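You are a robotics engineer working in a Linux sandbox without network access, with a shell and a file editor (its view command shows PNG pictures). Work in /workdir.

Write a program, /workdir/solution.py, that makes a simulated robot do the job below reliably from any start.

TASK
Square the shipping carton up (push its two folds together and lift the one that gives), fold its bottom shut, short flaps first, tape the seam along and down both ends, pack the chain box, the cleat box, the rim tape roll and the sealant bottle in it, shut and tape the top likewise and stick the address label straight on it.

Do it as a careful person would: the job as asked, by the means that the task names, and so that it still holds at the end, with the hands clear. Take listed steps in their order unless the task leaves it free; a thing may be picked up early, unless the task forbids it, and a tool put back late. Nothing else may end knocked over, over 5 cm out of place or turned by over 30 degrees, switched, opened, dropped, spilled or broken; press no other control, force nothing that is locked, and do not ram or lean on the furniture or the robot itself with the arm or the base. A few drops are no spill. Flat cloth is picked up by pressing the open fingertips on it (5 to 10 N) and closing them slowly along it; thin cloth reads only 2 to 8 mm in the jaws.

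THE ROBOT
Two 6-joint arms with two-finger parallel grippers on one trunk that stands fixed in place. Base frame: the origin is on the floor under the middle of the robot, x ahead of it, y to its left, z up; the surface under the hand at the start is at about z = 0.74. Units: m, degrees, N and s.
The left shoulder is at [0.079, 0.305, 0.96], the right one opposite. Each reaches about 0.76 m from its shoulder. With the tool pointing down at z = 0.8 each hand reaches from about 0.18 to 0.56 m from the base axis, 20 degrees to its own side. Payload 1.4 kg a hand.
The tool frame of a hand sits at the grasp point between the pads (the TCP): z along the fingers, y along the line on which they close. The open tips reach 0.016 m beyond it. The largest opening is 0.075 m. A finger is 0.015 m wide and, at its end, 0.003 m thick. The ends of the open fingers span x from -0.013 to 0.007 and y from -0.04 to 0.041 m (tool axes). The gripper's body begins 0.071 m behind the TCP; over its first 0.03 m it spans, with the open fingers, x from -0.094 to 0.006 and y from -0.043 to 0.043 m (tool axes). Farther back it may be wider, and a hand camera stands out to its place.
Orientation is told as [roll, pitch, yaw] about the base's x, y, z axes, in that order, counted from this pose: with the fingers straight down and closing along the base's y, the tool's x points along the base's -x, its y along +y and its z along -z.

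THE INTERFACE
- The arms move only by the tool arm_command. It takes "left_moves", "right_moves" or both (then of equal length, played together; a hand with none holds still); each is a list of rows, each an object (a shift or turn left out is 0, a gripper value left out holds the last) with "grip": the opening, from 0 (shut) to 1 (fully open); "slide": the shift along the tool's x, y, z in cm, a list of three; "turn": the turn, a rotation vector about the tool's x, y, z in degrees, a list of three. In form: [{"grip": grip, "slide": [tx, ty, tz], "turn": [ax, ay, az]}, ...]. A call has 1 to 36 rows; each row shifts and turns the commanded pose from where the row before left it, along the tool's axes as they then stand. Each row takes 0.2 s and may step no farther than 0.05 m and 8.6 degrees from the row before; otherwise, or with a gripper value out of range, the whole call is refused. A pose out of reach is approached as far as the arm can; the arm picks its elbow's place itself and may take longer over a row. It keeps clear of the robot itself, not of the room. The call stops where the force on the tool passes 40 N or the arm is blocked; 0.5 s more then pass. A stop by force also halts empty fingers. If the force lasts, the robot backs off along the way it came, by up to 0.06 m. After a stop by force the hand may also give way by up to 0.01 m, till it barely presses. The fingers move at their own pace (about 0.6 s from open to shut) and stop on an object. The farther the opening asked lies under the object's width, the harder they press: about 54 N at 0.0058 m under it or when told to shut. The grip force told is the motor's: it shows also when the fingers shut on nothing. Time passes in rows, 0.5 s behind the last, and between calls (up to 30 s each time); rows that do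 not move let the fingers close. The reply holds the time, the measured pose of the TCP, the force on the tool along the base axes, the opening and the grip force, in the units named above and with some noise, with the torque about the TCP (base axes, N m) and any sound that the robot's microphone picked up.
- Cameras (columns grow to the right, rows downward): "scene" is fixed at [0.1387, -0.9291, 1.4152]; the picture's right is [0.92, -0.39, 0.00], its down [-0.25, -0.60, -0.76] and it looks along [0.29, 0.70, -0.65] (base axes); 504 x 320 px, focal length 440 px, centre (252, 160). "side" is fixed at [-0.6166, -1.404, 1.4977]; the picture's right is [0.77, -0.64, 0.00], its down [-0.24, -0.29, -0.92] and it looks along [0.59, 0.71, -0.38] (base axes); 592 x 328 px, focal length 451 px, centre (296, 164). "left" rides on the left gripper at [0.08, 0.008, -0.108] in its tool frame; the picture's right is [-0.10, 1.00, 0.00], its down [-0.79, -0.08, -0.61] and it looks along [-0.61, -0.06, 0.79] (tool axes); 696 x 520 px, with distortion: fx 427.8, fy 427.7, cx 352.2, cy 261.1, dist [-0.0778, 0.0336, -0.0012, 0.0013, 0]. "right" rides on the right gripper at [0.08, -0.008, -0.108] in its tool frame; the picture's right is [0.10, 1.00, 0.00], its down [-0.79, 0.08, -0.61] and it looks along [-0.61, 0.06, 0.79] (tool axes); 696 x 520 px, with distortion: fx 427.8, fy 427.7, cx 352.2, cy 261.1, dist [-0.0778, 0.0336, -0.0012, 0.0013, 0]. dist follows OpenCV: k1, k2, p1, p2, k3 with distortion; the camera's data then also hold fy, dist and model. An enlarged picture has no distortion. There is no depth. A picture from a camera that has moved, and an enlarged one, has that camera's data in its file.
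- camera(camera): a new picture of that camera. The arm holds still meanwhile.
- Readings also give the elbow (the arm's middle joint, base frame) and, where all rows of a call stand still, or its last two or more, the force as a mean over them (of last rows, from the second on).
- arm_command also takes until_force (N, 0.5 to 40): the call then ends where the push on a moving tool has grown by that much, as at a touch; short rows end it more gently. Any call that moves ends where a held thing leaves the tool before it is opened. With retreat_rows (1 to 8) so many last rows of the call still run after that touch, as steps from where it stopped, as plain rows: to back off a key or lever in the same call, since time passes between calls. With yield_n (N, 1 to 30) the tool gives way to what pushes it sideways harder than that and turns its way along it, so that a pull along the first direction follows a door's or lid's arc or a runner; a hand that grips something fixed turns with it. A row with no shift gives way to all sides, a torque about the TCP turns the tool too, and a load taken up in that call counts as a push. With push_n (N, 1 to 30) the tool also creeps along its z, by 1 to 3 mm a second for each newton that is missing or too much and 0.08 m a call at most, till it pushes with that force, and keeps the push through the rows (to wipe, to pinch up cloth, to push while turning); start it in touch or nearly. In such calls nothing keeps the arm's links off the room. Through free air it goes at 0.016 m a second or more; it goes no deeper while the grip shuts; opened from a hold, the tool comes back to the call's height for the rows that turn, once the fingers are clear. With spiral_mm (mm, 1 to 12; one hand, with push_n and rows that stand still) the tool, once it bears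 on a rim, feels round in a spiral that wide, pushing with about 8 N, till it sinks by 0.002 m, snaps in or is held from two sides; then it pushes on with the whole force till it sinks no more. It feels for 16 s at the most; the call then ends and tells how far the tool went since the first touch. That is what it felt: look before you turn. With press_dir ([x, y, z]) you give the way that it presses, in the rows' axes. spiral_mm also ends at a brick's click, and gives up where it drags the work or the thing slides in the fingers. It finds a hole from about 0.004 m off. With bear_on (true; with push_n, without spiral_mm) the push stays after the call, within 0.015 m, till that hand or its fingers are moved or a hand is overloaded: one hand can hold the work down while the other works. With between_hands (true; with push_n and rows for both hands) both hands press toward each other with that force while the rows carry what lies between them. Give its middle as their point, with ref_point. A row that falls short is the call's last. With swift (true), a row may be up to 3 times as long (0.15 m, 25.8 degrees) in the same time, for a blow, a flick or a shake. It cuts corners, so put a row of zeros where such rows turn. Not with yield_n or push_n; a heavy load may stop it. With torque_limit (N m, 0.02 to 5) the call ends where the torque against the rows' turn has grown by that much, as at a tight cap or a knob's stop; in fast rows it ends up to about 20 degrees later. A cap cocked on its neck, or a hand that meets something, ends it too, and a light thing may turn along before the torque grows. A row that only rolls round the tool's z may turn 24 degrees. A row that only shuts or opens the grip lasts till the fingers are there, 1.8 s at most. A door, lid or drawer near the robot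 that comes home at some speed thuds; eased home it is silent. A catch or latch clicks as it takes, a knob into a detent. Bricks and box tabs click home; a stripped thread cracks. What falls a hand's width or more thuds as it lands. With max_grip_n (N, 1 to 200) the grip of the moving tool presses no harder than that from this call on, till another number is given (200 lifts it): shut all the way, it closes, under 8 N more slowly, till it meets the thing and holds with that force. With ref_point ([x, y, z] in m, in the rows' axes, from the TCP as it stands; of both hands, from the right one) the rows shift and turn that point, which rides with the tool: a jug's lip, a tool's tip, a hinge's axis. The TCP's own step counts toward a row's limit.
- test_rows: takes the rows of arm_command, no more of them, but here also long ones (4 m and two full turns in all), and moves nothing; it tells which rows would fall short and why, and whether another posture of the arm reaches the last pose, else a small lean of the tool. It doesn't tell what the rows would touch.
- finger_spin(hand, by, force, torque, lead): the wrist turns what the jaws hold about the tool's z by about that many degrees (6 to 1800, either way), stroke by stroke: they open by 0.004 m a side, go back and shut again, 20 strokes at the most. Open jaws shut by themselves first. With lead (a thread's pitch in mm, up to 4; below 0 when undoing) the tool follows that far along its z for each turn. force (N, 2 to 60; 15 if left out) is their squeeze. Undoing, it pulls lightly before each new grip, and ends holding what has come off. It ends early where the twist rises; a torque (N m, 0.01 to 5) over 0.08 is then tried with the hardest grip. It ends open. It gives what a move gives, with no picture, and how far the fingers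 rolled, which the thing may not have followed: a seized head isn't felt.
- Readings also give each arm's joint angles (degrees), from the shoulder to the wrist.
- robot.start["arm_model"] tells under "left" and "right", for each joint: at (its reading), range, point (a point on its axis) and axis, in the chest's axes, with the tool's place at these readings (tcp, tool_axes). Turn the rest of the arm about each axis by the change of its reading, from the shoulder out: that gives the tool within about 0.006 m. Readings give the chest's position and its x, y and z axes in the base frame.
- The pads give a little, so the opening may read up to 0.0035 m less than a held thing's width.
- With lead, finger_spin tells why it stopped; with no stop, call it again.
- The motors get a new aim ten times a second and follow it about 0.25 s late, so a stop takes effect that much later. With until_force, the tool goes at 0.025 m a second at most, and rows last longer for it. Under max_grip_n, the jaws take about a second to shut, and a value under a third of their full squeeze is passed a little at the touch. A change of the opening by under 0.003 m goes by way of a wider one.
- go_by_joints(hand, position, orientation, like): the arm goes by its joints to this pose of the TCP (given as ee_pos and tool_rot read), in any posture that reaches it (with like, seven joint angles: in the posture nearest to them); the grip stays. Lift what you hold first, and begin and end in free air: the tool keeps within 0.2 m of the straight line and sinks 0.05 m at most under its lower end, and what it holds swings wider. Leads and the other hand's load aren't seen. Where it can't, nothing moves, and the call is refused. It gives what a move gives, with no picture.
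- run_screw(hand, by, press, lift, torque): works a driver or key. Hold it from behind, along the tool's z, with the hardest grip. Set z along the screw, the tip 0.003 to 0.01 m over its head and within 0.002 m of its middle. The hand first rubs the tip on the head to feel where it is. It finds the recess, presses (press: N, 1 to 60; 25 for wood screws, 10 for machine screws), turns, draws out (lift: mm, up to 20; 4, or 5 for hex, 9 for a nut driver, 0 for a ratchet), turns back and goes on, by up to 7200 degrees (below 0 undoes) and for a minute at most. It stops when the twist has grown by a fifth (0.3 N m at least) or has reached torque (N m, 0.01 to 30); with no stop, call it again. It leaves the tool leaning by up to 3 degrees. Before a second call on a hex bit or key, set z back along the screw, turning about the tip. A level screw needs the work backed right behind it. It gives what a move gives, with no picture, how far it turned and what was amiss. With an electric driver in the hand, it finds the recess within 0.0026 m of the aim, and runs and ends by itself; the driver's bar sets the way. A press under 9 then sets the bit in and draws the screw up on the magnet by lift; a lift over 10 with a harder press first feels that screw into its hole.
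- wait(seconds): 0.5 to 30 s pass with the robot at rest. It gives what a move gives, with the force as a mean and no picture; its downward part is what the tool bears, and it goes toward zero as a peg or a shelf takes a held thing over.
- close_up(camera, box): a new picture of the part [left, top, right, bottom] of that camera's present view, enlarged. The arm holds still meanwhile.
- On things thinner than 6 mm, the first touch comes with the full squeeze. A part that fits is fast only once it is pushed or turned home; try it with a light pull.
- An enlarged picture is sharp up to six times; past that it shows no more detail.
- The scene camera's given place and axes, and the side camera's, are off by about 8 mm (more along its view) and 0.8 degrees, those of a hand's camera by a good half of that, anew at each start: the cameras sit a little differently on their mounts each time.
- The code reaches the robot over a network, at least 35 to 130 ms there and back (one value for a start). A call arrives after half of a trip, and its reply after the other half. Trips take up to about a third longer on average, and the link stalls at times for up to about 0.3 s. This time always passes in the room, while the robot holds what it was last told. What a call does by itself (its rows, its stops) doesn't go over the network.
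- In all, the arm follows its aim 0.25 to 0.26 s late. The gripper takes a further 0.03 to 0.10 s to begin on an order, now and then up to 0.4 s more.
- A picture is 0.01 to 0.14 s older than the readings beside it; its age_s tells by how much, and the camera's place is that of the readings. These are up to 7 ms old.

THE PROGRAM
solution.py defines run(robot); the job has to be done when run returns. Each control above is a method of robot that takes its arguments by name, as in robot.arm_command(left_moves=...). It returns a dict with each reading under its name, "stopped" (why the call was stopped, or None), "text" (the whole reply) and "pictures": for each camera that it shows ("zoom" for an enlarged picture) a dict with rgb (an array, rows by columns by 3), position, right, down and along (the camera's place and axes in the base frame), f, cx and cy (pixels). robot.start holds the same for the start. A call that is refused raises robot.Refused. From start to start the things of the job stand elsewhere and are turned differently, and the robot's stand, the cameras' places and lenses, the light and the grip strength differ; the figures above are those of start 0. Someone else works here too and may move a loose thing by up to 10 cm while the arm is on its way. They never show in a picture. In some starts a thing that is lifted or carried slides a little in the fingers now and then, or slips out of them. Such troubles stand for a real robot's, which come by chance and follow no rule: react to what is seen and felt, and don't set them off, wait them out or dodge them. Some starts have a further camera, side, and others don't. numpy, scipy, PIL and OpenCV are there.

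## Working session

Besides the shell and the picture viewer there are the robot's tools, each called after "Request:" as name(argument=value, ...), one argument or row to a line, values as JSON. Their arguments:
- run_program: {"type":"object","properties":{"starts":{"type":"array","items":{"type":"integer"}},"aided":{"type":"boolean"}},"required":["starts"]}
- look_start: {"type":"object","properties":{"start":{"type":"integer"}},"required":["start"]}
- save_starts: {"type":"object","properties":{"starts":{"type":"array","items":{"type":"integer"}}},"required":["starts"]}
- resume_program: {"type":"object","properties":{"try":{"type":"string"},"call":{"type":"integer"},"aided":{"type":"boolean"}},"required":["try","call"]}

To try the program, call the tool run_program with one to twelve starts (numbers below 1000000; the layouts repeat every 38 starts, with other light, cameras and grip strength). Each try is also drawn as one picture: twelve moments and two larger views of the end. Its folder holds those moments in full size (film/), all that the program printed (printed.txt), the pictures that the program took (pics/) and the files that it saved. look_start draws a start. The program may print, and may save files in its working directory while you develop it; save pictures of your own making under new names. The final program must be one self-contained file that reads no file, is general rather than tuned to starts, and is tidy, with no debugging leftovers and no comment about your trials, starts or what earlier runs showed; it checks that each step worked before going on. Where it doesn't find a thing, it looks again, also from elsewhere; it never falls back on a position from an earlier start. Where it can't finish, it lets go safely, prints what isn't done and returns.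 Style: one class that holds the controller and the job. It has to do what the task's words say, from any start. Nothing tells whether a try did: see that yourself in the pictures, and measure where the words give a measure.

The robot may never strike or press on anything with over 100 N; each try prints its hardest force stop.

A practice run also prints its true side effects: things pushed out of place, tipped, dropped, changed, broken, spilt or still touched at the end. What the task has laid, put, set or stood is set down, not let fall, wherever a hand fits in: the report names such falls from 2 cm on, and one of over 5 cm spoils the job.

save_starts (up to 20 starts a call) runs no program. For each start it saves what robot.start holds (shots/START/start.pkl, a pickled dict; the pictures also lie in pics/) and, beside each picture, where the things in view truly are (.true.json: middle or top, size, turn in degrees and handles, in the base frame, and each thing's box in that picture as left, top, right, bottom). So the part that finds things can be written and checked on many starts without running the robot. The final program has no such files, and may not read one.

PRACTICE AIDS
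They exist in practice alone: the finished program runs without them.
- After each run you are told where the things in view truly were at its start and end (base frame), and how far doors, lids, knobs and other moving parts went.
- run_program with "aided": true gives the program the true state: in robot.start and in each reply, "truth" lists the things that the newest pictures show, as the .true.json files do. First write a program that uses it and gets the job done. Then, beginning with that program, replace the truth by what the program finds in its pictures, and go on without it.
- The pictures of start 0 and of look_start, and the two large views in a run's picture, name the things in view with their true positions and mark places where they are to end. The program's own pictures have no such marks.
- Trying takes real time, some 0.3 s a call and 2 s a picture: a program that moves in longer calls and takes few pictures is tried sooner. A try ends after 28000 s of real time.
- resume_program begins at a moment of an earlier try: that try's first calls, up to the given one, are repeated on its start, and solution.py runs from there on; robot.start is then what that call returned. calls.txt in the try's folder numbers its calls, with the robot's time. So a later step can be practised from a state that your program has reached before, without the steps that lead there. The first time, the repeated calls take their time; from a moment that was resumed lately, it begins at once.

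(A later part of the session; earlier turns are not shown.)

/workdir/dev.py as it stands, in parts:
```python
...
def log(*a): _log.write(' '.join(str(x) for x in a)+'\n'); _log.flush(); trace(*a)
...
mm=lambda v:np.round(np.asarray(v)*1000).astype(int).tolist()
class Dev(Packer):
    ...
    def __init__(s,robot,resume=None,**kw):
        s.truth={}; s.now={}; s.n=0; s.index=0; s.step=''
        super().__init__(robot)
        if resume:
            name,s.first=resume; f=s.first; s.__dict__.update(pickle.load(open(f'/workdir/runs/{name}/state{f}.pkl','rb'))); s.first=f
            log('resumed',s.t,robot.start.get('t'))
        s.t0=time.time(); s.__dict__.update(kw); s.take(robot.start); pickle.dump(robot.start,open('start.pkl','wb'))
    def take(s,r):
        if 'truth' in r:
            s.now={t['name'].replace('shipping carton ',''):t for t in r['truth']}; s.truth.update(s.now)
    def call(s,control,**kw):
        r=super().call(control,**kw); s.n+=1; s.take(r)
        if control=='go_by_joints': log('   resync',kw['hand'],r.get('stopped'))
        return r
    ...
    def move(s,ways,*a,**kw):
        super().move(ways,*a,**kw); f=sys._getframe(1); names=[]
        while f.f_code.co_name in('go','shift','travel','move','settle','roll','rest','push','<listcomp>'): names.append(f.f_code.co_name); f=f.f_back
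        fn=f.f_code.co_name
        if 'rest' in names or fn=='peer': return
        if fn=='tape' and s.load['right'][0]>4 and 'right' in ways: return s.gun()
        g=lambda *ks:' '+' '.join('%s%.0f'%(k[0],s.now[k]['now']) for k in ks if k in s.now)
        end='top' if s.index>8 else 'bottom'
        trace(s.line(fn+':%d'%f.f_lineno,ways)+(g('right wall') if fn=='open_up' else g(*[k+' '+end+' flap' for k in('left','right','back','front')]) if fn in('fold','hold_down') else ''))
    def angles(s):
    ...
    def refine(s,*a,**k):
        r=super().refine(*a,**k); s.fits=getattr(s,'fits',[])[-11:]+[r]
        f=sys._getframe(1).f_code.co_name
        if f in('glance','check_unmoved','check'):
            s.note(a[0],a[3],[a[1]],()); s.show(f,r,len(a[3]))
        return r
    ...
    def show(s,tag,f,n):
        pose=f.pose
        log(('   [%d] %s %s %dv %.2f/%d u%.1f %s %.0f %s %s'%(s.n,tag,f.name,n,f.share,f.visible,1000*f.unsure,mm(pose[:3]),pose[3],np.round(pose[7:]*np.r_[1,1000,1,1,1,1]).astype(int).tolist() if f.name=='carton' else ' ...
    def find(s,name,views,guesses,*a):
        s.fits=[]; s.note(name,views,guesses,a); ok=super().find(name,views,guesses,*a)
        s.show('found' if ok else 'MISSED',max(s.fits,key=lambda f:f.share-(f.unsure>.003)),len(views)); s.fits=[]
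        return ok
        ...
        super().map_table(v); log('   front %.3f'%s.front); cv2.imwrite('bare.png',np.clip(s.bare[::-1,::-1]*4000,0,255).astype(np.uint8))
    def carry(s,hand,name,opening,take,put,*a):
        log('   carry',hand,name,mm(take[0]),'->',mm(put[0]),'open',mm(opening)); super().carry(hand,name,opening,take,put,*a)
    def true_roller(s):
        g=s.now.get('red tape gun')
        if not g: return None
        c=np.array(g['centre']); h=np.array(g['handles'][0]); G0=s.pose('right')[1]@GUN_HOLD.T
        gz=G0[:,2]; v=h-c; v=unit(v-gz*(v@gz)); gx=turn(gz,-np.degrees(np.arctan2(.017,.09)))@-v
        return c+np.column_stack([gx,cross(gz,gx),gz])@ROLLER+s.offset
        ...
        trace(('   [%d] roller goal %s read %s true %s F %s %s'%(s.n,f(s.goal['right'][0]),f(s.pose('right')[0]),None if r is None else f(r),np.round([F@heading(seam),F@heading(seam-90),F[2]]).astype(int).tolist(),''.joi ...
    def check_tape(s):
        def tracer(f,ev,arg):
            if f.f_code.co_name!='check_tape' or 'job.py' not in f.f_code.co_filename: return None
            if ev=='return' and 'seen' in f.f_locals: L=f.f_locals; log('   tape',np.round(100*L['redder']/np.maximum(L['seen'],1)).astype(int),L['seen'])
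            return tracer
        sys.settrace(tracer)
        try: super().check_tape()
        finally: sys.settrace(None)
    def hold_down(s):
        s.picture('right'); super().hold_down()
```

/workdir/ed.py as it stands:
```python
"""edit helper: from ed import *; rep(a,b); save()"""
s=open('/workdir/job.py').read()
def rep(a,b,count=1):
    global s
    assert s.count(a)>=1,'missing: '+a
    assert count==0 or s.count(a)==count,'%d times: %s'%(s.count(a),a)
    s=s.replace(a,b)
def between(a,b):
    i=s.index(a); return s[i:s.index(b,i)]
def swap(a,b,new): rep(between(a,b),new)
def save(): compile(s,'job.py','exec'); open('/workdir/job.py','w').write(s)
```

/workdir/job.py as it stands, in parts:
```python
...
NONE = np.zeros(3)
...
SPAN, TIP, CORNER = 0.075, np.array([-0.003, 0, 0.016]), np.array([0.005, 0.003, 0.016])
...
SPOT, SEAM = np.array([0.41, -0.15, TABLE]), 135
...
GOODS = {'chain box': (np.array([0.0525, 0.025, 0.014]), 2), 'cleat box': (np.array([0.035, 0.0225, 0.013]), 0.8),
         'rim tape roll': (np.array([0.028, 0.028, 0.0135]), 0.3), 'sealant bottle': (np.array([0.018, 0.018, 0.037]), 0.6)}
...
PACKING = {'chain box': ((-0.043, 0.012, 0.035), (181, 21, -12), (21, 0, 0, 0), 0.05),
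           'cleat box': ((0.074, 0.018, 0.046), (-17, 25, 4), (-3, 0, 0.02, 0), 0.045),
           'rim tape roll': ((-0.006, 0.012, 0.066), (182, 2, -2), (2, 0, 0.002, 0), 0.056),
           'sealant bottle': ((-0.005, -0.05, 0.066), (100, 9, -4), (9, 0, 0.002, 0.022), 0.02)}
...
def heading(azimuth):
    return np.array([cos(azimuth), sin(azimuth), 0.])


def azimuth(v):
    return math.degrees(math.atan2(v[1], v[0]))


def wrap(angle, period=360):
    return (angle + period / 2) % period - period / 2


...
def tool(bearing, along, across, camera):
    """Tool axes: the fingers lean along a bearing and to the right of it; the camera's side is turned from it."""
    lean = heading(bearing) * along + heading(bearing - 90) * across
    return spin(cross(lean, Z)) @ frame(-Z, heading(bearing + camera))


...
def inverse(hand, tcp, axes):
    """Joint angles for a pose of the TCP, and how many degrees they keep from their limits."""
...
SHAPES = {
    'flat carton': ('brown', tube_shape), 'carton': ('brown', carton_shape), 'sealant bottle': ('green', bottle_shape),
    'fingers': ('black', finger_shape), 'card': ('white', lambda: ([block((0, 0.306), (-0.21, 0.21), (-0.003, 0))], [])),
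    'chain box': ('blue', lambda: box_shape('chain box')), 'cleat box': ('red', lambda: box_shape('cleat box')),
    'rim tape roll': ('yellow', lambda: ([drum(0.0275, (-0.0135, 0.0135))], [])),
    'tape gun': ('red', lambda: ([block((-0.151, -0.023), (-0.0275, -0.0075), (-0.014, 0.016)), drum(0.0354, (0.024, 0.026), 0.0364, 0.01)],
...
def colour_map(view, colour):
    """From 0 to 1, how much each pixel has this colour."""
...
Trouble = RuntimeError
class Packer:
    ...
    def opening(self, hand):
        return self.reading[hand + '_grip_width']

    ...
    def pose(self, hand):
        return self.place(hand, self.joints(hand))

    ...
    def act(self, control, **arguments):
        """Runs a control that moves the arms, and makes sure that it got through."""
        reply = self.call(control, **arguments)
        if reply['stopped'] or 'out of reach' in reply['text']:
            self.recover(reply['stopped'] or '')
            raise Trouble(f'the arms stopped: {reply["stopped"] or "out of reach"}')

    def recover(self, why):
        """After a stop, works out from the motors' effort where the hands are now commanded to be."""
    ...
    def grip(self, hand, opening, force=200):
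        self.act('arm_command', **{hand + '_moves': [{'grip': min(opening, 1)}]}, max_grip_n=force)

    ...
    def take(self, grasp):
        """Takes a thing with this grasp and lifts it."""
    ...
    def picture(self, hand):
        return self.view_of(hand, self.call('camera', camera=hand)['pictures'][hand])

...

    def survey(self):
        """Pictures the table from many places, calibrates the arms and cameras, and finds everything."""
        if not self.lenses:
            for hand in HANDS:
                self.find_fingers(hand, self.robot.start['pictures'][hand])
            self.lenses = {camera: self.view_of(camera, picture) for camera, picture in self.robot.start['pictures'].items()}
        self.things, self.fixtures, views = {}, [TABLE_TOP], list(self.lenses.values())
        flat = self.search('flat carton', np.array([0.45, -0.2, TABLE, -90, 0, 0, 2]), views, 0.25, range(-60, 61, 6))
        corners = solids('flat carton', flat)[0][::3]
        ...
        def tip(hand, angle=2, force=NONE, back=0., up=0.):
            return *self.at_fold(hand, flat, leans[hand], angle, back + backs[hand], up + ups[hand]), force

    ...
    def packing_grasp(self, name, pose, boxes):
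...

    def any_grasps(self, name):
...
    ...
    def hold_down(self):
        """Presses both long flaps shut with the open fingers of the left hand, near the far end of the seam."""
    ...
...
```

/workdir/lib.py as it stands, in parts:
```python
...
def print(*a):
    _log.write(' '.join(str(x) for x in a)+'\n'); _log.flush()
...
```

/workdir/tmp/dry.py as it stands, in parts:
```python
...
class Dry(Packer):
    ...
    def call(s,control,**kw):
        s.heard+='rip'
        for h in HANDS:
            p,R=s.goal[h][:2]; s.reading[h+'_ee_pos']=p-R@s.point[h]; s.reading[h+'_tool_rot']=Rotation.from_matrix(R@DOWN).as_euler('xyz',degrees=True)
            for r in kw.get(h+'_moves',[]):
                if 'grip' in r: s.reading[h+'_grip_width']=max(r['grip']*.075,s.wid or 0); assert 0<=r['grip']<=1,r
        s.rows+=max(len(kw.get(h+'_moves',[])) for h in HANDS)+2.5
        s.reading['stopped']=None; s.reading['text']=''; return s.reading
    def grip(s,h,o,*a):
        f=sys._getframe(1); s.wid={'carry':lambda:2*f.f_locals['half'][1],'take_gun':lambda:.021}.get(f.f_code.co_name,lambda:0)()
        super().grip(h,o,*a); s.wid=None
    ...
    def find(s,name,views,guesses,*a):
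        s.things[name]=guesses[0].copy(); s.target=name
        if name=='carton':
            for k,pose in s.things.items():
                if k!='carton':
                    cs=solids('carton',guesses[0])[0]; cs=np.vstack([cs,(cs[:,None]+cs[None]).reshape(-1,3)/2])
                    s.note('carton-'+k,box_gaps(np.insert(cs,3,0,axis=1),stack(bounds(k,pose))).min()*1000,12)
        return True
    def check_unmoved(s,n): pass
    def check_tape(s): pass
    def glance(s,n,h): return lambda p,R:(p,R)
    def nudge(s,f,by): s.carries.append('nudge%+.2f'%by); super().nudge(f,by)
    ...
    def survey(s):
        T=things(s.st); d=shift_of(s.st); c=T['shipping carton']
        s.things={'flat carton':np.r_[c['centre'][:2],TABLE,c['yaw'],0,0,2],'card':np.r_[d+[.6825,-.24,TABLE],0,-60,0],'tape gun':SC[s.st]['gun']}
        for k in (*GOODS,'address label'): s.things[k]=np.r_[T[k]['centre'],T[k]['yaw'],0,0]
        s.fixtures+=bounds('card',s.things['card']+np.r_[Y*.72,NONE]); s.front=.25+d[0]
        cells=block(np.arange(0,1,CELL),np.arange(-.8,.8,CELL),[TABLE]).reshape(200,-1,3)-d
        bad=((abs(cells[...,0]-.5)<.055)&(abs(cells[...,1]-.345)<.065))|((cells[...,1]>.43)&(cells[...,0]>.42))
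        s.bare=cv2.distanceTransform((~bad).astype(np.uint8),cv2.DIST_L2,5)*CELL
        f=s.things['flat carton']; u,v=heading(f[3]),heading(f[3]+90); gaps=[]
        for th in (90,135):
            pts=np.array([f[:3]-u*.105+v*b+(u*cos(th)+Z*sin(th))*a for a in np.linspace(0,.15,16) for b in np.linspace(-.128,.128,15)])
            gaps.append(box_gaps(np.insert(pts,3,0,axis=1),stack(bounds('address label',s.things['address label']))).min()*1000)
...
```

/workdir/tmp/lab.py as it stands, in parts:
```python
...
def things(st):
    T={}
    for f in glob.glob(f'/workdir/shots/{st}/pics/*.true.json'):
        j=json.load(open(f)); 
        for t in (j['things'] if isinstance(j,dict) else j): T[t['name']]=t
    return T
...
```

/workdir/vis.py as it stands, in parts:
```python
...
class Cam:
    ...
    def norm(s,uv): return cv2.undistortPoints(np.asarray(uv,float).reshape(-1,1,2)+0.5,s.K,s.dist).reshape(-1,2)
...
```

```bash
            trail = np.degrees(self.levers(hand, self.solve(hand, *poses[0])[0])[0] @ heading(flat[3]) * 18 / STIFFNESS)
            return (min(self.fit(hand, poses, body, boxes), 8) - 2 * max(np.abs(trail).max() - TRAIL + 1, 0)
                    - abs(lean[0] - 15) / 25 - abs(abs(lean[1]) - 38) / 15)

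        best = {}
        for hand, sideways in (('left', (26, 32, 38)), ('right', range(-50, -20, 5))):
            best[hand] = max((worth(hand, lean), lean) for lean in itertools.product(range(0, 46, 5), sideways))
            self.work_with(hand, TIP)
        return min(value for value, _ in best.values()), {hand: lean for hand, (_, lean) in best.items()}

''')
rep("TABLE, CELL, CARD_SPACING = 0.74, 0.005, 0.72", "TABLE, CELL, CARD_SPACING, PROP = 0.74, 0.005, 0.72, 0.0108")
rep('''        self.work_with(hand, CORNER * [1, 0, 1])
''', '''        self.rest(HANDS[hand == 'left'])
        self.work_with(hand, CORNER * [1, 0, 1])
''')
swap("    def open_up(self, flat):", "    def square(self):", '''    def open_up(self, flat):
        """Pushes the folds together till the right one rises, and leads that one up till the walls are past upright."""
        def tip(hand, angle=2, force=NONE, back=0., up=0.):
            return *self.at_fold(hand, flat, leans[hand], angle, back + backs[hand], up + ups[hand]), force

        def push(angle, force, step=0.008, down=0.):
            way = unit(along * (2 * LONG + GABLE * cos(angle)) + Z * GABLE * sin(angle))
            self.move({'left': [tip('left', angle, along * force * (way @ along) - Z * (3 + force / 5))],
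                       'right': [tip('right', angle, -Z * down - way * force)]}, step=step)
            return np.linalg.norm(self.pose('right')[0] - self.pose('left')[0])

        def rise(hand):
            return self.pose(hand)[0][2] - self.goal[hand][0][2]

        along, first, hardest = heading(flat[3]), flat[6], min(17.5 + self.failures, 20)
        leans, backs, ups = self.fold_leans(flat, self.obstacles('flat carton'))[1], dict.fromkeys(HANDS, 0.), dict.fromkeys(HANDS, 0.)
        self.rest('right')
        for hand in HANDS:
            opening = self.face_fold(hand, flat, leans[hand]) + (hand == 'right') * (0, 0, 0.002, -0.002)[self.failures % 4]
            self.travel(hand, *tip(hand, first, NONE, 0.01, 0.03)[:2], grip=0)
        self.grip('right', opening / SPAN)
        self.check_unmoved('flat carton')
        self.move({'left': [tip('left', 2, NONE, 0.002, 0.008), tip('left', 2, -Z * 3, 0.002)]}, step=0.005)
        if rise('left') > 0.008:
            raise Trouble('the left hand does not get down to its fold')
        ups['left'] = rise('left')
        self.go('right', *tip('right', first, NONE, 0.007, 0.008 * (first < 10)), step=0.005)
        if first < 10:
            self.go('right', *tip('right', 2, -Z * 2.5, 0.007), step=0.003)
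            ups['right'] = rise('right')
        else:
            self.settle('right', 0.001)
        sag, backs['right'] = -self.goal['right'][2][2], -0.004
        forces = {8: hardest, 16: hardest - 1, 25: 15, 36: 12, 48: 9.5, 64: 7, 80: 5.5, 95: 5}
        for share, prop in ((0, 1.5), (0.1, 1.5), (0.3, 1.5), (0.6, 0), (1, 0)):
            shut = push(first, share * np.interp(first, list(forces), list(forces.values())), 0.002, prop if first < 10 else sag)
            for hand in HANDS:
                backs[hand] -= 0.001 + np.clip((self.pose(hand)[0] - self.goal[hand][0]) @ along * SIDE[hand], -0.01, 0.01)
            if first < 10 and shut < 0.34:
                raise Trouble('a fingertip has slipped over its fold')
        for angle in (angle for angle in forces if angle > first):
            span = push(angle, forces[angle])
            if angle == 48 and first < 10 and not shut - 0.055 < span < shut - 0.015:
                for lower in (25, 2):
                    push(lower, 8)
                raise Trouble('the carton does not open')
        angle += np.clip(np.degrees((self.goal['right'][0] - self.pose('right')[0]) @ along / GABLE), -5, 12)
        ups['right'] += np.clip(self.pose('right')[0][2] - tip('right', angle)[0][2], -0.005, 0.005)
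        self.things['flat carton'] = np.r_[flat[:6], angle + 5]
        self.move({'left': [tip('left', 2, -Z * 2)], 'right': [tip('right', angle + 2, -along * 1.5 - Z * 9)]}, step=0.008)
        self.move({'left': [tip('left', 2, NONE, 0.002, 0.003), tip('left', 2, NONE, 0.012, 0.02), tip('left', 2, NONE, 0.03, 0.045)]}, step=0.015)
        self.bend_over(self.things['flat carton'], [tip('right', angle + 2, NONE, back, up) for back, up in ((0, 0), (0.015, 0.012), (0.05, 0.04))])

    def bend_over(self, flat, retreat):
        """Presses the upper wall down with the left hand while the right one retreats, so far that it springs back square."""
        def press(angle, force=0., up=0., style=None):
            spot, *lean = style or chosen
            at = axes_of(flat) @ [spot + GABLE * cos(angle), -0.02, 0.007 + GABLE * sin(angle) + up]
            return np.r_[flat[:2], TABLE] + at, tool(flat[3] + 90, *lean, 160), -(Z + heading(flat[3]) / 10) * force

        def worth(style):
            poses = [press(flat[6], up=0.025, style=style), press(flat[6], style=style), press(140, style=style)]
            apart = ball_gap(self.balls('left', self.solve('left', *poses[1][:2])[0], body), other)
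            return min(self.fit('left', poses, body, boxes), 1000 * apart - 20, 8) + 100 * style[0] - abs(style[2] - 30) / 20

        self.work_with('left', TIP)
        body, boxes, other = hand_balls(0), self.obstacles('flat carton'), self.other_arm('left')
        chosen = max(itertools.product((0.05, 0.035, 0.02), range(-10, 41, 10), range(25, 51, 5)), key=worth)
        self.travel('left', *press(flat[6], up=0.025)[:2])
        self.things['flat carton'] = np.r_[flat[:6], 87]
        self.move({'left': [press(flat[6], up=0.003), press(flat[6] + 2, 6)]}, step=0.006)
        self.move({'left': [press(flat[6] + by, 8) for by in (8, 12, 14)], 'right': retreat}, step=0.008)
        self.move({'left': [press(126, 6), press(135, 4.5)]}, step=0.006)
        for angle in (143, 150, 157):
            self.go('left', *press(angle, 4), step=0.006)
            if self.pose('left')[0][2] > self.goal['left'][0][2] + 0.006:
                break
        self.call('wait', seconds=4)
        self.move({'left': [press(130, 1.5), press(110, 1), press(95, 0.5), press(90, up=0.035)]}, step=0.006)
        self.work_with('right', TIP)

''')
rep('''                                      flat[3] + 180, 0, -90, FLAP, 90 - flat[6], np.zeros(5)]
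''', '''                                      flat[3] + 180, 0, -90, FLAP, 90 - flat[6], np.zeros(5)]
        self.former = self.things['carton'].copy()
''')
rep("    def stand_up(self):", "    def stand_up(self, lying):")
rep('''        lying = self.look_at_carton()
        if abs(lying[7])''', '''        if abs(lying[7])''')
swap("    def lay_down(self):", "    def hinge(self", '''    def pinch_ends(self, stages):
        """Leads two fingertips on the carton's ends through stages (see pinch)."""
        def pinch(hand, middle, seam, across, height, force, away=0.):
            out = heading(seam) * SIDE[hand]
            return (np.r_[middle[:2], TABLE + height] + heading(seam - 90) * across + out * (LONG + 0.004 + away),
                    tool(seam, *PIVOT_LEANS[hand]), -out * force)

        self.rest('right')
        for hand in HANDS:
            self.travel(hand, *pinch(hand, *stages[0], 0.025)[:2], grip=0)
        self.check_unmoved('carton')
        self.move({hand: [pinch(hand, *stage) for stage in stages] for hand in HANDS}, step=0.007)

    def lay_down(self):
        """Takes the carton between two fingertips, off its middle, so that it swings onto its side as it is lifted."""
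        top, seam = self.carton
        self.pinch_ends([(top, seam, *stage) for stage in LAYING_DOWN])
        self.things['carton'] = np.r_[(top + heading(seam - 90) * 0.093)[:2], TABLE + SHORT + BOARD / 2, seam, 0, -90, np.zeros(7)]

    def centre(self):
        """Takes the standing carton between two fingertips and sets it on its spot."""
        (top, seam), height = self.carton, self.things['carton'][6] + 0.075
        self.pinch_ends([*((top, seam, 0, height + up, force) for up, force in ((0, 0), (0, 6), (0.015, 6))),
                         *((SPOT, SEAM, 0, height + up, *rest) for up, *rest in ((0.015, 6), (0, 6), (0, 0), (0.01, 0, 0.03)))])
        self.things['carton'] = np.r_[SPOT, SEAM, self.things['carton'][4:]]

''')
swap("    def fold(self, long", "    # ---- the goods ----", '''    def fold(self, long, hands, last):
        """Folds flaps step by step, pushing as hard as they need. A hand without a flap backs the wall across from it."""
        flaps, backers = [9 + FLAPS.index((hand, long)) for hand in hands], set(HANDS) - set(hands)
        first, extra = min(self.things['carton'][flaps]), dict.fromkeys(hands, 0)
        self.rest('right')
        for hand in HANDS:
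            angle, radius = (0, -0.012) if hand in backers else (first, 0.057)
            self.travel(hand, *self.on_flap(hand, long, angle, 0, 0.017, radius)[:2], grip=0)
        self.check_unmoved('carton')
        for angle in (first, *(angle for angle in (0, 10, 20, 29, *np.linspace(40, last, last // 14)) if angle > first + 5)):
            usual = (6.5 if long else 4.7) * min((angle - first) / 22, 1)
            for _ in range(6):
                ways = {hand: [self.on_flap(hand, long, angle, usual + extra[hand])] for hand in hands}
                for backer in backers:
                    out = self.hinge(backer, long)[1]
                    ways[backer] = [self.on_flap(backer, long, 0, max(ways[hands[0]][0][2] @ out, 0), radius=-0.012)]
                self.move(ways, step=0.008)
                lags = []
                for hand in hands:
                    lag, missing = self.lag(hand, self.on_flap(hand, long, angle, 1)[2])
                    extra[hand] = np.clip(extra[hand] + missing, -min(usual, 2), 7 * (angle > first))
                    lags.append(lag)
                if max(lags) < 0.005 + 0.005 * (angle > (75 if long else 125)) or angle == first:
                    break
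            else:
                if angle > last - 15:
                    break
                if long and angle < 30:
                    self.things['carton'][9:11] = 75
                raise Trouble('a flap does not give')
            self.things['carton'][flaps] = max(first, 0.55 * angle)
        self.call('wait', seconds=9)
        rest = self.things['carton'][flaps] = 0.6 * last
        self.move({hand: [*(self.on_flap(hand, long, rest + (last - rest) * a, usual * a) for a in (0.75, 0.5, 0.25, 0)),
                          self.on_flap(hand, long, rest - 8, away=0.01)] for hand in hands}, step=0.012)
        for backer in backers:
            self.go(backer, *self.on_flap(backer, long, 0, away=0.025, radius=0)[:2])

    def ready(self, folded=0):
        """Sees to it that the carton stands on its spot with so many of its upper flaps folded, and gives its pose."""
        for turn_number in range(9):
            pose = self.look_at_carton()
            short, long = pose[9:11], pose[11:]
            if pose[5]:
                self.stand_up(pose)
            elif turn_number < 3 and (np.linalg.norm(pose[:2] - SPOT[:2]) > 0.04 or abs(wrap(pose[3] - SEAM)) > 10):
                self.centre()
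            elif folded > 0 and min(short) < 80 and max(long) < 30:
                self.fold(False, HANDS if np.ptp(short) < 15 else [HANDS[short.argmin()]], 153)
            elif folded > 2 and min(long) < 40:
                self.fold(True, [HANDS[int(long[0] >= 40)]], 86)
            else:
                return pose
        raise Trouble('the carton does not stay as it is left')

    def turn_over(self):
        for _ in range(3):
            if not self.ready()[6]:
                return
            self.lay_down()
        raise Trouble('the carton does not turn over')

''')
# ---- goods
swap("    @staticmethod\n    def hold(name", "    # ---- the tape gun ----", '''    @staticmethod
    def hold(name, pose, yaw, lean, sideways, offset=0., rise=0.):
        """Pose of the fingertips that hold one of the goods from above, by offset beyond its middle and by rise higher than usual."""
        height = 2 * extents(name, pose)[2]
        depth = min(GOODS[name][0][2], height - 0.01) + 0.01 * (abs(sin(sideways)) - max(sin(lean), 0)) - rise
        return np.r_[pose[:2], TABLE + height - depth] + heading(yaw) * offset, tool(yaw, lean, sideways, 0)

    def best_grasp(self, hand, name, pose, style, boxes, width=None):
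        """The best way for a hand to hold one of the goods in this style."""
        options, width = [], width or 2 * extents(name, pose)[1]
        yaws = [pose[3] + 180 * (style[0] > 0)] if pose[4] else range(0, 360, 15) if name in ROUND else [pose[3], pose[3] + 180]
        for play in (0.018, 0.01):
            body = hand_balls(width + play)
            for yaw in yaws:
                at, axes = self.hold(name, pose, yaw, *style)
                room = self.fit(hand, [(at, axes), (at + Z * 0.05, axes)], body, boxes)
                if room > -50:
                    room = min(room, 1000 * self.clutter_gap(self.balls(hand, self.solve(hand, at, axes)[0], body)) + 3)
                options.append((min(room, 6) + 200 * (play - 0.018), width + play, at, axes))
        worth, opening, at, axes = max(options, key=lambda option: option[0])
        balls = goods_balls(name, pose)
        return SimpleNamespace(hand=hand, name=name, worth=worth, pose=(at, axes), home=None, way=-Z * 0.05, width=width, opening=opening,
                               play=0.009, squeeze=25, cargo=np.c_[TIP + (balls[:, :3] - at) @ axes, balls[:, 3]],
                               load=(GOODS[name][1], TIP + (pose[:3] - at) @ axes))

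    def packing_grasp(self, name, pose, boxes):
        return self.best_grasp('right', name, pose, PACKING[name][2], boxes, PACKING[name][3])

    def any_grasps(self, name):
        """All ways to take one of the goods, each with the style of setting it down upright, the best first."""
        pose, boxes, ways = self.things[name], self.obstacles(name), []
        for hand, (taking, putting) in itertools.product(HANDS, STYLES[bool(pose[4]) + 2 * bool(pose[5])]):
            grasp = self.best_grasp(hand, name, pose, taking, boxes)
            grasp.worth -= abs(taking[0]) / 40 + abs(taking[1]) / 10
            ways.append((grasp, putting))
        return sorted(ways, key=lambda way: -way[0].worth)

    def set_aside(self, name, zones, worth):
        """Moves one of the goods to the free place outside the zones that is worth most, and sets it upright there."""
        boxes, height, places = self.obstacles(name), GOODS[name][0][2], []
        others = [part[1:] for part in boxes]
        for x, y, yaw in block(np.arange(self.front + 0.035, 0.6, 0.02), np.arange(-0.4, 0.5, 0.02), [0] if name in ROUND else range(0, 180, 30)):
            pose = np.array([x, y, TABLE + height, yaw, 0, 0])
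            balls = goods_balls(name, pose)
            room = min(box_gaps(balls, others).min(), self.clutter_gap(balls))
            if room > 0.012 and balls[:, 0].min() > self.front + 0.005 and (not zones or box_gaps(balls, stack(zones)).min() > 0.008):
                places.append((200 * min(room, 0.04) + worth(pose), pose))
        ways, tried = self.any_grasps(name), set()
        for grasp, style in ways:
            if (grasp.hand, style) in tried or grasp.worth < min(0, ways[0][0].worth - 2):
                continue
            tried.add((grasp.hand, style))
            best = -np.inf, None
            for merit, pose in sorted(places, key=lambda place: -place[0]):
                if merit + 4 > best[0]:
                    there = self.best_grasp(grasp.hand, name, pose, style, boxes)
                    if there.worth > 0 and not zones:
                        room = self.packing_grasp(name, pose, boxes).worth
                        there.worth = min(there.worth, room if room > 0 or grasp.hand == 'left' and style[0] < 40 else 0.1)
                    if there.worth > 0:
                        best = max(best, (merit + there.worth, there.pose), key=lambda option: option[0])
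            if best[1]:
                self.take(grasp)
                self.put(grasp.hand, *best[1])
                return self.find_lost()
        raise Trouble(f'there is no free place for the {name}')

    def clear(self):
        """Moves the goods that lie where the carton is to be worked on."""
        def zones(name):
            reach = 0.03 + 2 * GOODS[name][0][2] + abs(by) / 2
            return [(SPOT, turn(Z, SEAM), np.array([0.185, 0.15, 0.3])),
                    (flat[:3] + heading(flat[3]) * (GABLE + by) / 2, axes_of(flat), np.array([0.18 + reach, 0.135, 0.3]))]

        flat = self.things['flat carton']
        by = self.best_shift(flat)
        for _ in range(2 * len(GOODS)):
            names = [name for name in GOODS if box_gaps(goods_balls(name, self.things[name]), stack(zones(name))).min() < 0]
            if not names:
                return
            name = max(names, key=lambda name: self.any_grasps(name)[0][0].worth)
            start = self.look_for(name)
            self.set_aside(name, zones(name), lambda pose: 30 * min(np.linalg.norm(pose[:2] - HANDOVER[:2]), 0.12)
                           - 10 * np.linalg.norm(pose[:2] - start[:2]))
        raise Trouble('the table cannot be cleared')

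    def pack(self, name):
        """Brings one of the goods to where the right hand can take it, and puts it into the carton."""
        (along, across, height), (turned, *lean), _, _ = PACKING[name]
        if name in self.things:
            self.ready()
            self.look_for(name)
        for _ in range(5):
            if name not in self.things:
                return
            grasp = self.packing_grasp(name, self.things[name], self.obstacles(name))
            if grasp.worth < -1 or self.things[name][4:].any():
                self.set_aside(name, [], lambda pose: -10 * np.linalg.norm(pose[:2] - HANDOVER[:2]))
                continue
            top, seam = self.carton
            self.take(grasp)
            self.put('right', np.r_[top[:2], TABLE + height] + heading(seam) * along + heading(seam - 90) * across,
                     tool(seam + turned, *lean, 0), 0.22 - height + extents(name, grasp.lying)[2], 0.012 + 0.006 * self.failures)
            self.find_lost()
        raise Trouble(f'the {name} does not get into the carton')

''')
# ---- gun
swap("    def gun_grasp(self", "    def gun_at(self", '''    def gun_grasp(self, pose, side=0, lean=25, twist=0):
        """A grasp on the handle of the lying gun; the jaws turn the gun by twist as they close."""
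        hold = tool(side, lean, 0, 0)
        axes = turn(Z, pose[3] + twist) @ hold
        at, way = np.r_[pose[:2], TABLE + 0.029] + turn(Z, pose[3]) @ GUN_GRASP + axes @ TIP, axes[:, 2] * 0.08
        worth = self.fit('right', [(at, axes), (at - way, axes)], hand_balls(SPAN), [part[1:] for part in self.obstacles('tape gun')])
        return SimpleNamespace(hand='right', name='tape gun', worth=worth, pose=(at, axes), home=None, way=way, width=0.022, opening=SPAN,
                               play=0.04, squeeze=200, cargo=np.c_[(GUN_BALLS[:, :3] - GUN_GRASP) @ hold, GUN_BALLS[:, 3]],
                               load=(4.5, (X * 0.02 - GUN_GRASP) @ hold))

    def working_grasp(self, pose):
        return max((self.gun_grasp(pose, twist=twist) for twist in range(0, 25, 4)), key=lambda grasp: min(grasp.worth, 2))

    def bring_gun_home(self):
        """Takes the gun in whatever way the hand can, and lays it where it was found."""
        grasp, home = max(([self.gun_grasp(pose, *style) for pose in (self.things['tape gun'], self.gun_home)] for style in GUN_STYLES),
                          key=lambda pair: min(pair[0].worth, pair[1].worth, 5))
        grasp.home = home.pose
        self.take(grasp)
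        self.put_back('right')

    def take_gun(self):
        self.work_with('right', TIP)
        grasp = self.working_grasp(self.look_for('tape gun'))
        if grasp.worth < min(self.working_grasp(self.gun_home).worth, 2) - 3:
            self.bring_gun_home()
            grasp = self.working_grasp(self.look_for('tape gun'))
        grasp.home = self.working_grasp(self.gun_home).pose
        self.take(grasp)
        self.work_with('right', (ROLLER - GUN_GRASP) @ GUN_HOLD)

    def tidy_gun(self):
        """Sees to it that the gun lies where it was found."""
        for _ in range(3):
            off = self.look_for('tape gun') - self.gun_home
            if np.linalg.norm(off[:2]) < 0.03 and abs(wrap(off[3])) < 19:
                return
            self.bring_gun_home()
        raise Trouble('the tape gun does not stay in its place')

''')
swap("    def put_gun_back(self", "    def hold_down(self", "")
swap("    def tape(self):", "    # ---- the label ----", '''    def lay_strip(self):
        """Tapes the seam from half way up the near end to half way down the far end, while the left hand holds the carton.
        The roller would be thrown off the corners if it pressed there, so it goes round them in the air."""
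        def roll(along, up, tilt, forward=0, down=0, within=1.):
            """Leads the roller on, and learns from where it gets to where the carton's faces are and how the arm strays."""
            at, axes, force = self.gun_at(along, up, tilt, way * forward - Z * down)
            normal = unit(force) if force.any() else NONE
            for _ in range(4):
                self.go('right', at + face + stray, axes, force, step=0.004)
                miss = self.pose('right')[0] - at - face
                sunk = miss @ normal
                miss -= normal * sunk
                if np.linalg.norm(miss) > 0.035:
                    raise Trouble('the tape gun is caught')
                face[:] += normal * np.clip(sunk, -0.006, 0.006) * (np.linalg.norm(miss) < 0.015)
                stray[:] = np.clip(stray - normal * (stray @ normal) - 0.6 * miss, -0.015, 0.015)
                if np.linalg.norm(miss - aside * (miss @ aside)) < within:
                    break
            if 'snap' in self.heard and up > -0.05:
                raise Trouble('the tape has torn')

        gaping = min(self.things['carton'][11:]) < 80
        way, aside, face, stray = heading(self.carton[1]), heading(self.carton[1] - 90), np.zeros(3), np.zeros(3)
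        end, over = LONG + BOARD / 2 + ROLLER_RADIUS, BOARD / 2 + ROLLER_RADIUS
        self.take_gun()
        (self.hold_down if gaping else self.brace)()
        self.travel('right', *self.gun_at(-end - 0.025, -0.05, 15)[:2])
        self.heard = ''
        for stage in ((-end - 0.006, -0.05, 15), (-end, -0.05, 15, 5), (-end, -0.03, 15, 5), (-end, -SKIP[0], 15, 5, 0, 0.003),
                      (-end - 0.002, -SKIP[0], 15), (-end, over + 0.003, 15), (SKIP[1] - LONG, over + 0.003, 15, 0, 0, 0.003),
                      (SKIP[1] - LONG, over, 15, 0, 7)):
            roll(*stage)
        self.heard = ''
        for stage in ((-0.065, over, 15, 0, 7), (-0.03, over, 15, 0, 7)):
            roll(*stage)
        if 'rip' not in self.heard:
            raise Trouble('the tape has not stuck')
        if gaping:
            self.lift_off('left')
            self.brace()
        for stage in ((0, over, 22, 0, 7), (0.035, over, 30, 0, 7), (0.07, over, 43, 0, 7), (LONG - SKIP[2], over, 50, 0, 7, 0.003),
                      (LONG - SKIP[2], over + 0.002, 50), (end + 0.005, over, 50), (end + 0.005, -SKIP[3], 50, 0, 0, 0.003),
                      (end, -SKIP[3] - 0.003, 50, -5), (end, -0.033, 50, -5), (end, -0.052, 50, -5, 0, 0.005)):
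            roll(*stage)
        for tilt in (35, 27, 20):
            if 'snap' not in self.heard:
                roll(end, -0.052, tilt, -4)
        self.strips += 1
        self.go('right', *self.gun_at(end + 0.04, -0.04, 25), step=0.008)
        self.lift_off('left')
        self.rest('left')
        self.put_back('right')

    def taped(self):
        """Whether the tape, which is redder than the board beside it, shows along the shut seam and on both ends."""
        if min(self.look_at_carton()[11:]) < 75 or self.things['carton'][5]:
            return False
        top, seam = self.carton
        strip = np.array([[along, 0, 0.002] for along in np.linspace(-0.085, 0.085, 12)]
                         + [[side * (LONG + 0.002), 0, -down] for side in (-1, 1) for down in (0.018, 0.03)])
        normals = np.array([Z] * 12 + [-X, -X, X, X]) @ turn(Z, seam).T
        points, redder, seen = top + strip @ turn(Z, seam).T, 0, 0
        views = self.overviews(solids('carton', self.things['carton'])[0])
        for hand, leg in (('right', slice(12, 14)), ('left', slice(14, 16))):
            self.rest(HANDS[hand == 'left'])
            views += self.peer(hand, np.vstack([points[:12:5], *[points[leg] - Z * 0.005] * 5]), views)
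        for view in views:
            place = self.camera_place(view)
            spots = pixels(view, place, points[:, None] + np.outer((0, -0.052, 0.052), heading(seam - 90)))
            rays = place[0] - points
            facing = ((rays * normals).sum(1) > 0.2 * np.linalg.norm(rays, axis=1)) & (sample(view.free, spots) > 250).all(1)
            red = sample(cv2.blur(view.tint[0].astype(np.float32), (3, 3)), spots)
            redder, seen = redder + facing * (red[:, 0] - red[:, 1:].mean(1)), seen + facing
        return not (redder < 0.06 * seen).any()

    def tape(self):
        """Lays strips till one covers the seam and both ends."""
        while not self.strips or not self.taped():
            if self.strips == 3:
                self.undone.append('tape a seam all the way')
                break
            self.ready(4)
            self.lay_strip()
        self.tidy_gun()
        self.strips = 0

''')
rep("GUN_STYLES = ", "SKIP = [0.007, 0.009, 0.007, 0.008]\nGUN_STYLES = ")
# ---- label
rep('''    def label(self):
''', '''    def stick_label(self):
''')
rep('''        self.look_at_carton()
        fed = ''', '''        self.ready(4)
        fed = ''')
swap("        stuck = self.look_for('loose label'", "def run(robot):", '''
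    def label_slant(self):
        """How far the label on the carton is turned from the seam, or None if none shows there."""
        top, seam = self.carton
        with contextlib.suppress(Trouble):
            stuck = self.look_for('loose label', [np.r_[top + Z * 0.0015 + heading(seam - 90) * 0.037, seam + 90, 0, 0]], 30)
            if np.linalg.norm(stuck[:2] - top[:2]) < 0.09:
                return abs(wrap(stuck[3] - seam - 90, 180))
        return None

    def label(self):
        slant = self.label_slant() if self.failures else None
        if slant is None:
            self.stick_label()
            slant = self.label_slant()
        if slant is None:
            raise Trouble('the label is not on the carton')
        if slant > 8:
            self.undone.append('get the label straight')

    # ---- the job ----

    def back_off(self, hand):
        """Opens the jaws if they pinch something, and draws the hand back and up; out of the carton, straight up."""
        point, axes, _ = self.goal[hand]
        ways = [Z * 0.05]
        if hand not in self.held:
            self.unload(hand)
            ways.insert(0, -axes[:, 2] * 0.04)
            if self.reading[hand + '_grasp_force'] > 3 and self.opening(hand) > 0.001:
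                self.grip(hand, self.opening(hand) / SPAN + 0.2)
        if 'carton' in self.things and (np.abs((point - self.carton[0]) @ turn(Z, self.carton[1]))[:2] < [LONG, SHORT]).all():
            ways = [Z * 0.03] * int((self.carton[0][2] + FLAP + 0.07 - point[2]) / 0.03)
        for by in ways:
            if self.margin(hand, [(self.goal[hand][0] + by, axes)]) > 2:
                with contextlib.suppress(Trouble):
                    self.shift(hand, by, step=0.015)

    def let_go(self):
        """Eases off, puts back what the hands hold and takes them away."""
        with contextlib.suppress(Trouble):
            self.move({hand: [self.pose(hand)] for hand in HANDS}, step=0.01)
        for hand in HANDS:
            self.back_off(hand)
        for hand in sorted(HANDS, key=lambda hand: hand in self.held):
            if hand in self.held:
                self.put_back(hand)
            self.rest(hand)

    def steps(self):
        short, long = functools.partial(self.ready, 2), functools.partial(self.ready, 4)
        return [('look over the table', self.survey), ('make room', self.clear), ('square the carton up', self.square),
                ('stand it on its head', self.ready), ('fold the short bottom flaps', short), ('fold the long bottom flaps', long),
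                ('tape the bottom', self.tape), ('turn the carton over', self.turn_over),
                *((f'pack the {name}', functools.partial(self.pack, name)) for name in GOODS),
                ('fold the short top flaps', short), ('fold the long top flaps', long), ('tape the top', self.tape),
                ('stick the label on', self.label)]

    def attempt(self, title, step):
        """Tries a step a few times, clearing up after each failure; tells whether it is done."""
        for self.failures in range(6):
            try:
                if self.failures:
                    self.let_go()
                    self.find_lost()
                step()
                return True
            except Trouble as trouble:
                print(f'Trying to {title}: {trouble}')
        return False

    def run(self):
        steps = self.steps()
        while steps and self.attempt(*steps[0]):
            steps.pop(0)
        for _ in range(3):
            with contextlib.suppress(Trouble):
                self.let_go()
                break
        self.undone += [title for title, _ in steps]
        print('Not done: ' + ', '.join(self.undone) if self.undone else 'The carton is packed, taped and labelled.')


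''')
save()
EOF
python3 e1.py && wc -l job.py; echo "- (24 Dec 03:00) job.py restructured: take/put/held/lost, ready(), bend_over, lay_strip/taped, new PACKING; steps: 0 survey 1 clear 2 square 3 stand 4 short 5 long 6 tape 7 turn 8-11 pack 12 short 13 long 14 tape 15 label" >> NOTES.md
```

```text
1777 job.py
```

```bash
cd /workdir; cat > e1.py <<'EOF'
from ed import *
rep('''                        room = self.packing_grasp(name, pose, boxes).worth
                        there.worth = min(there.worth, room if room > 0 or grasp.hand == 'left' and style[0] < 40 else 0.1)
''','''                        there.worth = min(there.worth, max(self.packing_grasp(name, pose, boxes).worth, 0.1 * tipped))
''')
rep("        ways, tried = self.any_grasps(name), set()\n","        ways, tried, tipped = self.any_grasps(name), set(), self.things[name][4:].any()\n")
rep('''        if reply['stopped'] or 'out of reach' in reply['text']:
            self.recover(reply['stopped'] or '')
            raise Trouble(f'the arms stopped: {reply["stopped"] or "out of reach"}')
''','''        why = reply['stopped'] or 'out of reach' * ('out of reach' in reply['text'])
        if why or any(self.opening(hand) < 0.005 for hand in self.held):
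            self.recover(why)
            raise Trouble(f'the arms stopped: {why or "the jaws are empty"}')
''')
rep('''0.01, 0.03)[:2], grip=0)
        self.grip('right', opening / SPAN)
''','''0.01, 0.03)[:2], grip=opening / SPAN)
''')
rep("tip('left', 2, NONE, 0.03, 0.045)]","tip('left', 2, NONE, 0.045, 0.06)]")
save()
d=open('dev.py').read()
def r(a,b):
    global d
    assert a in d,a
    d=d.replace(a,b)
r("s.take(robot.start)","s.learn(robot.start)"); r("def take(s,r):","def learn(s,r):"); r("s.n+=1; s.take(r)","s.n+=1; s.learn(r)")
r("""name,s.first=resume; f=s.first; s.__dict__.update(pickle.load(open(f'/workdir/runs/{name}/state{f}.pkl','rb'))); s.first=f""",
  """name,f,*new=resume; s.__dict__.update(pickle.load(open(f'/workdir/runs/{name}/state{f}.pkl','rb'))); s.first=(new or [f])[0]
            if s.gun_home is None: s.gun_home=s.things.get('tape gun')
            if s.former is None and 'carton' in s.things: s.former=s.things['carton'].copy()""")
r("fn=='tape' and","fn=='lay_strip' and"); r("s.index>8","s.index>7"); r("if fn=='open_up' else","if fn in('open_up','bend_over') else")
i=d.index("    def carry(s"); j=d.index("    def true_roller")
d=d[:i]+'''    def take(s,g):
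        log('   take',g.hand,g.name,mm(g.pose[0]),'open',mm(g.opening),'worth %.1f'%g.worth); super().take(g)
    def put(s,hand,point,*a):
        log('   put',hand,s.held[hand].name,mm(point)); super().put(hand,point,*a)
    def shows_inside(s,name):
        def tracer(f,ev,arg):
            if f.f_code.co_name!='shows_inside' or 'job.py' not in f.f_code.co_filename: return None
            if ev=='return' and 'window' in f.f_locals:
                L=f.f_locals; v=L['view']; k=(np.linalg.norm(L['place'][0]-L['floor'].mean(0))/v.focal[0])**2*1e6
                top,seam=s.carton; w=lambda t:mm((np.array(t['centre'])+s.offset-np.r_[top[:2],TABLE])@np.column_stack([heading(seam),heading(seam-90),Z]))
                log(('   [%d] inside %s %s %dv %s | %s'%(s.n,name,arg,len(L['views']),[int(k*((colour_map(v,SHAPES[g][0])>.6)&(L['window']*v.free>0)).sum()) for g in GOODS],
                    ' '.join('%s%s %.0f/%s'%(g[:2],w(s.now[g]),wrap(s.now[g]['yaw']-seam,180),s.now[g].get('tilt',0)) for g in GOODS if g in s.now and max(np.abs(w(s.now[g])))<110))).replace(', ',' '))
            return tracer
        sys.settrace(tracer)
        try: return super().shows_inside(name)
        finally: sys.settrace(None)
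'''+d[j:]
r("def check_tape(s):","def taped(s):"); r("!='check_tape'","!='taped'"); r("try: super().check_tape()","try: return super().taped()")
r("""    def hold_down(s):
        s.picture('right'); super().hold_down()""","""    def hold_down(s):
        super().hold_down()""")
r("max(s.fits,key=lambda f:f.share-(f.unsure>.003)),len(views))","max(s.fits,key=lambda f:f.worth),len(views))")
r("s.fits=getattr(s,'fits',[])[-11:]+[r]","s.fits=getattr(s,'fits',[])[-20:]+[r]")
r("if f.name=='carton' else '',","if f.name=='carton' else 'TIPPED%s'%pose[4:] if f.name in GOODS and pose[4:].any() else '',")
open('dev.py','w').write(d)
d=open('tmp/dry.py').read()
r("""        f=sys._getframe(1); s.wid={'carry':lambda:2*f.f_locals['half'][1],'take_gun':lambda:.021}.get(f.f_code.co_name,lambda:0)()""","""        f=sys._getframe(1); s.wid=f.f_locals['grasp'].width if f.f_code.co_name=='take' else 0""")
r("s.reading['stopped']=None;","s.reading['t']=s.rows*.2; s.reading['stopped']=None;")
r("    def check_tape(s): pass\n","    def taped(s): return True\n    def shows_inside(s,n): return np.linalg.norm((s.things[n]-s.things['carton'][:6])[:2])<.1\n")
r("s.things[name]=guesses[0].copy(); s.target=name","s.things[name]=guesses[0].copy(); s.target=name; s.lost.discard(name)")
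i=d.index("    def put_gun_back"); j=d.index("    def survey")
d=d[:i]+'''    def take(s,g): s.target=g.name; super().take(g)
    def put(s,h,point,axes,over=.06,*a):
        g=s.held[h]; s.target=g.name
        s.carries.append(h[0]+g.name[:2]+('' if over>.1 else '%.0f'%(wrap(azimuth(axes[:,1])-90-s.gun_home[3])) if g.name=='tape gun' else '(%.2f,%.2f)'%tuple(point[:2]))); super().put(h,point,axes,over,*a)
'''+d[j:]
r("s.front=.25+d[0]","s.front=.25+d[0]; s.gun_home=s.things['tape gun']")
open('tmp/dry.py','w').write(d)
EOF
python3 e1.py; nproc; time ./py tmp/dry.py 99 0
```

```text
2
0 36s cpu 873s sim lch(0.29,0.16) lcl(0.24,0.00) rri(0.26,-0.28) rse(0.24,-0.38) rta-180 lch(0.33,0.08) rch rcl rri rse rse(0.24,-0.38) | stcu:rtrail -14; stcu:lJ3 -6; sioih:rJ4 0; ptsb:the right arm cannot reach far enough[1485, 53, 672, 631] 0
real	0m37.606s
user	0m35.248s
sys	0m0.147s
```

```bash
cd /workdir; cat > tmp/a.py <<'EOF'
from off import *
for name,((al,ac,h),(t,*lean),_,_) in PACKING.items():
  for d in(NONE,np.array([-.015,0,0]),np.array([.02,.02,0])):
    ax=tool(SEAM+t,*lean,0); row=[]
    for z in (h,.15,.2,.22,.235,.25,.26):
        q,m=inverse('right',SPOT+d+heading(SEAM)*al+heading(SEAM-90)*ac+Z*z-ax@TIP,ax); row.append('%.0f'%m)
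    print(name,row,np.round(q))
EOF
./py tmp/a.py
```

```text
chain box ['10', '10', '10', '10', '10', '10', '10'] [  31.   10.   94.   59.  107. -108.]
chain box ['12', '12', '12', '12', '12', '12', '12'] [  32.    7.   97.   59.  107. -106.]
chain box ['11', '11', '11', '11', '11', '11', '11'] [  32.   16.   86.   61.  107. -107.]
cleat box ['39', '31', '20', '16', '13', '9', '7'] [17. 22. 78. 81. 65. 79.]
cleat box ['38', '33', '22', '18', '14', '11', '9'] [18. 19. 83. 79. 65. 80.]
cleat box ['37', '29', '19', '15', '11', '8', '5'] [19. 28. 69. 83. 65. 81.]
rim tape roll ['10', '10', '10', '10', '9', '5', '3'] [  29.   23.   70.   85.   91. -108.]
rim tape roll ['11', '11', '11', '11', '10', '6', '4'] [  31.   19.   74.   84.   91. -107.]
rim tape roll ['11', '11', '11', '9', '6', '2', '-1'] [  30.   30.   59.   89.   91. -107.]
sealant bottle ['34', '18', '7', '2', '-1', '-5', '-8'] [ 27.  30.  61.  96.  98. -28.]
sealant bottle ['36', '19', '8', '4', '0', '-3', '-6'] [ 28.  26.  66.  94.  98. -27.]
sealant bottle ['30', '14', '3', '-2', '-6', '-10', '-13'] [ 28.  39.  46. 101.  98. -27.]
```

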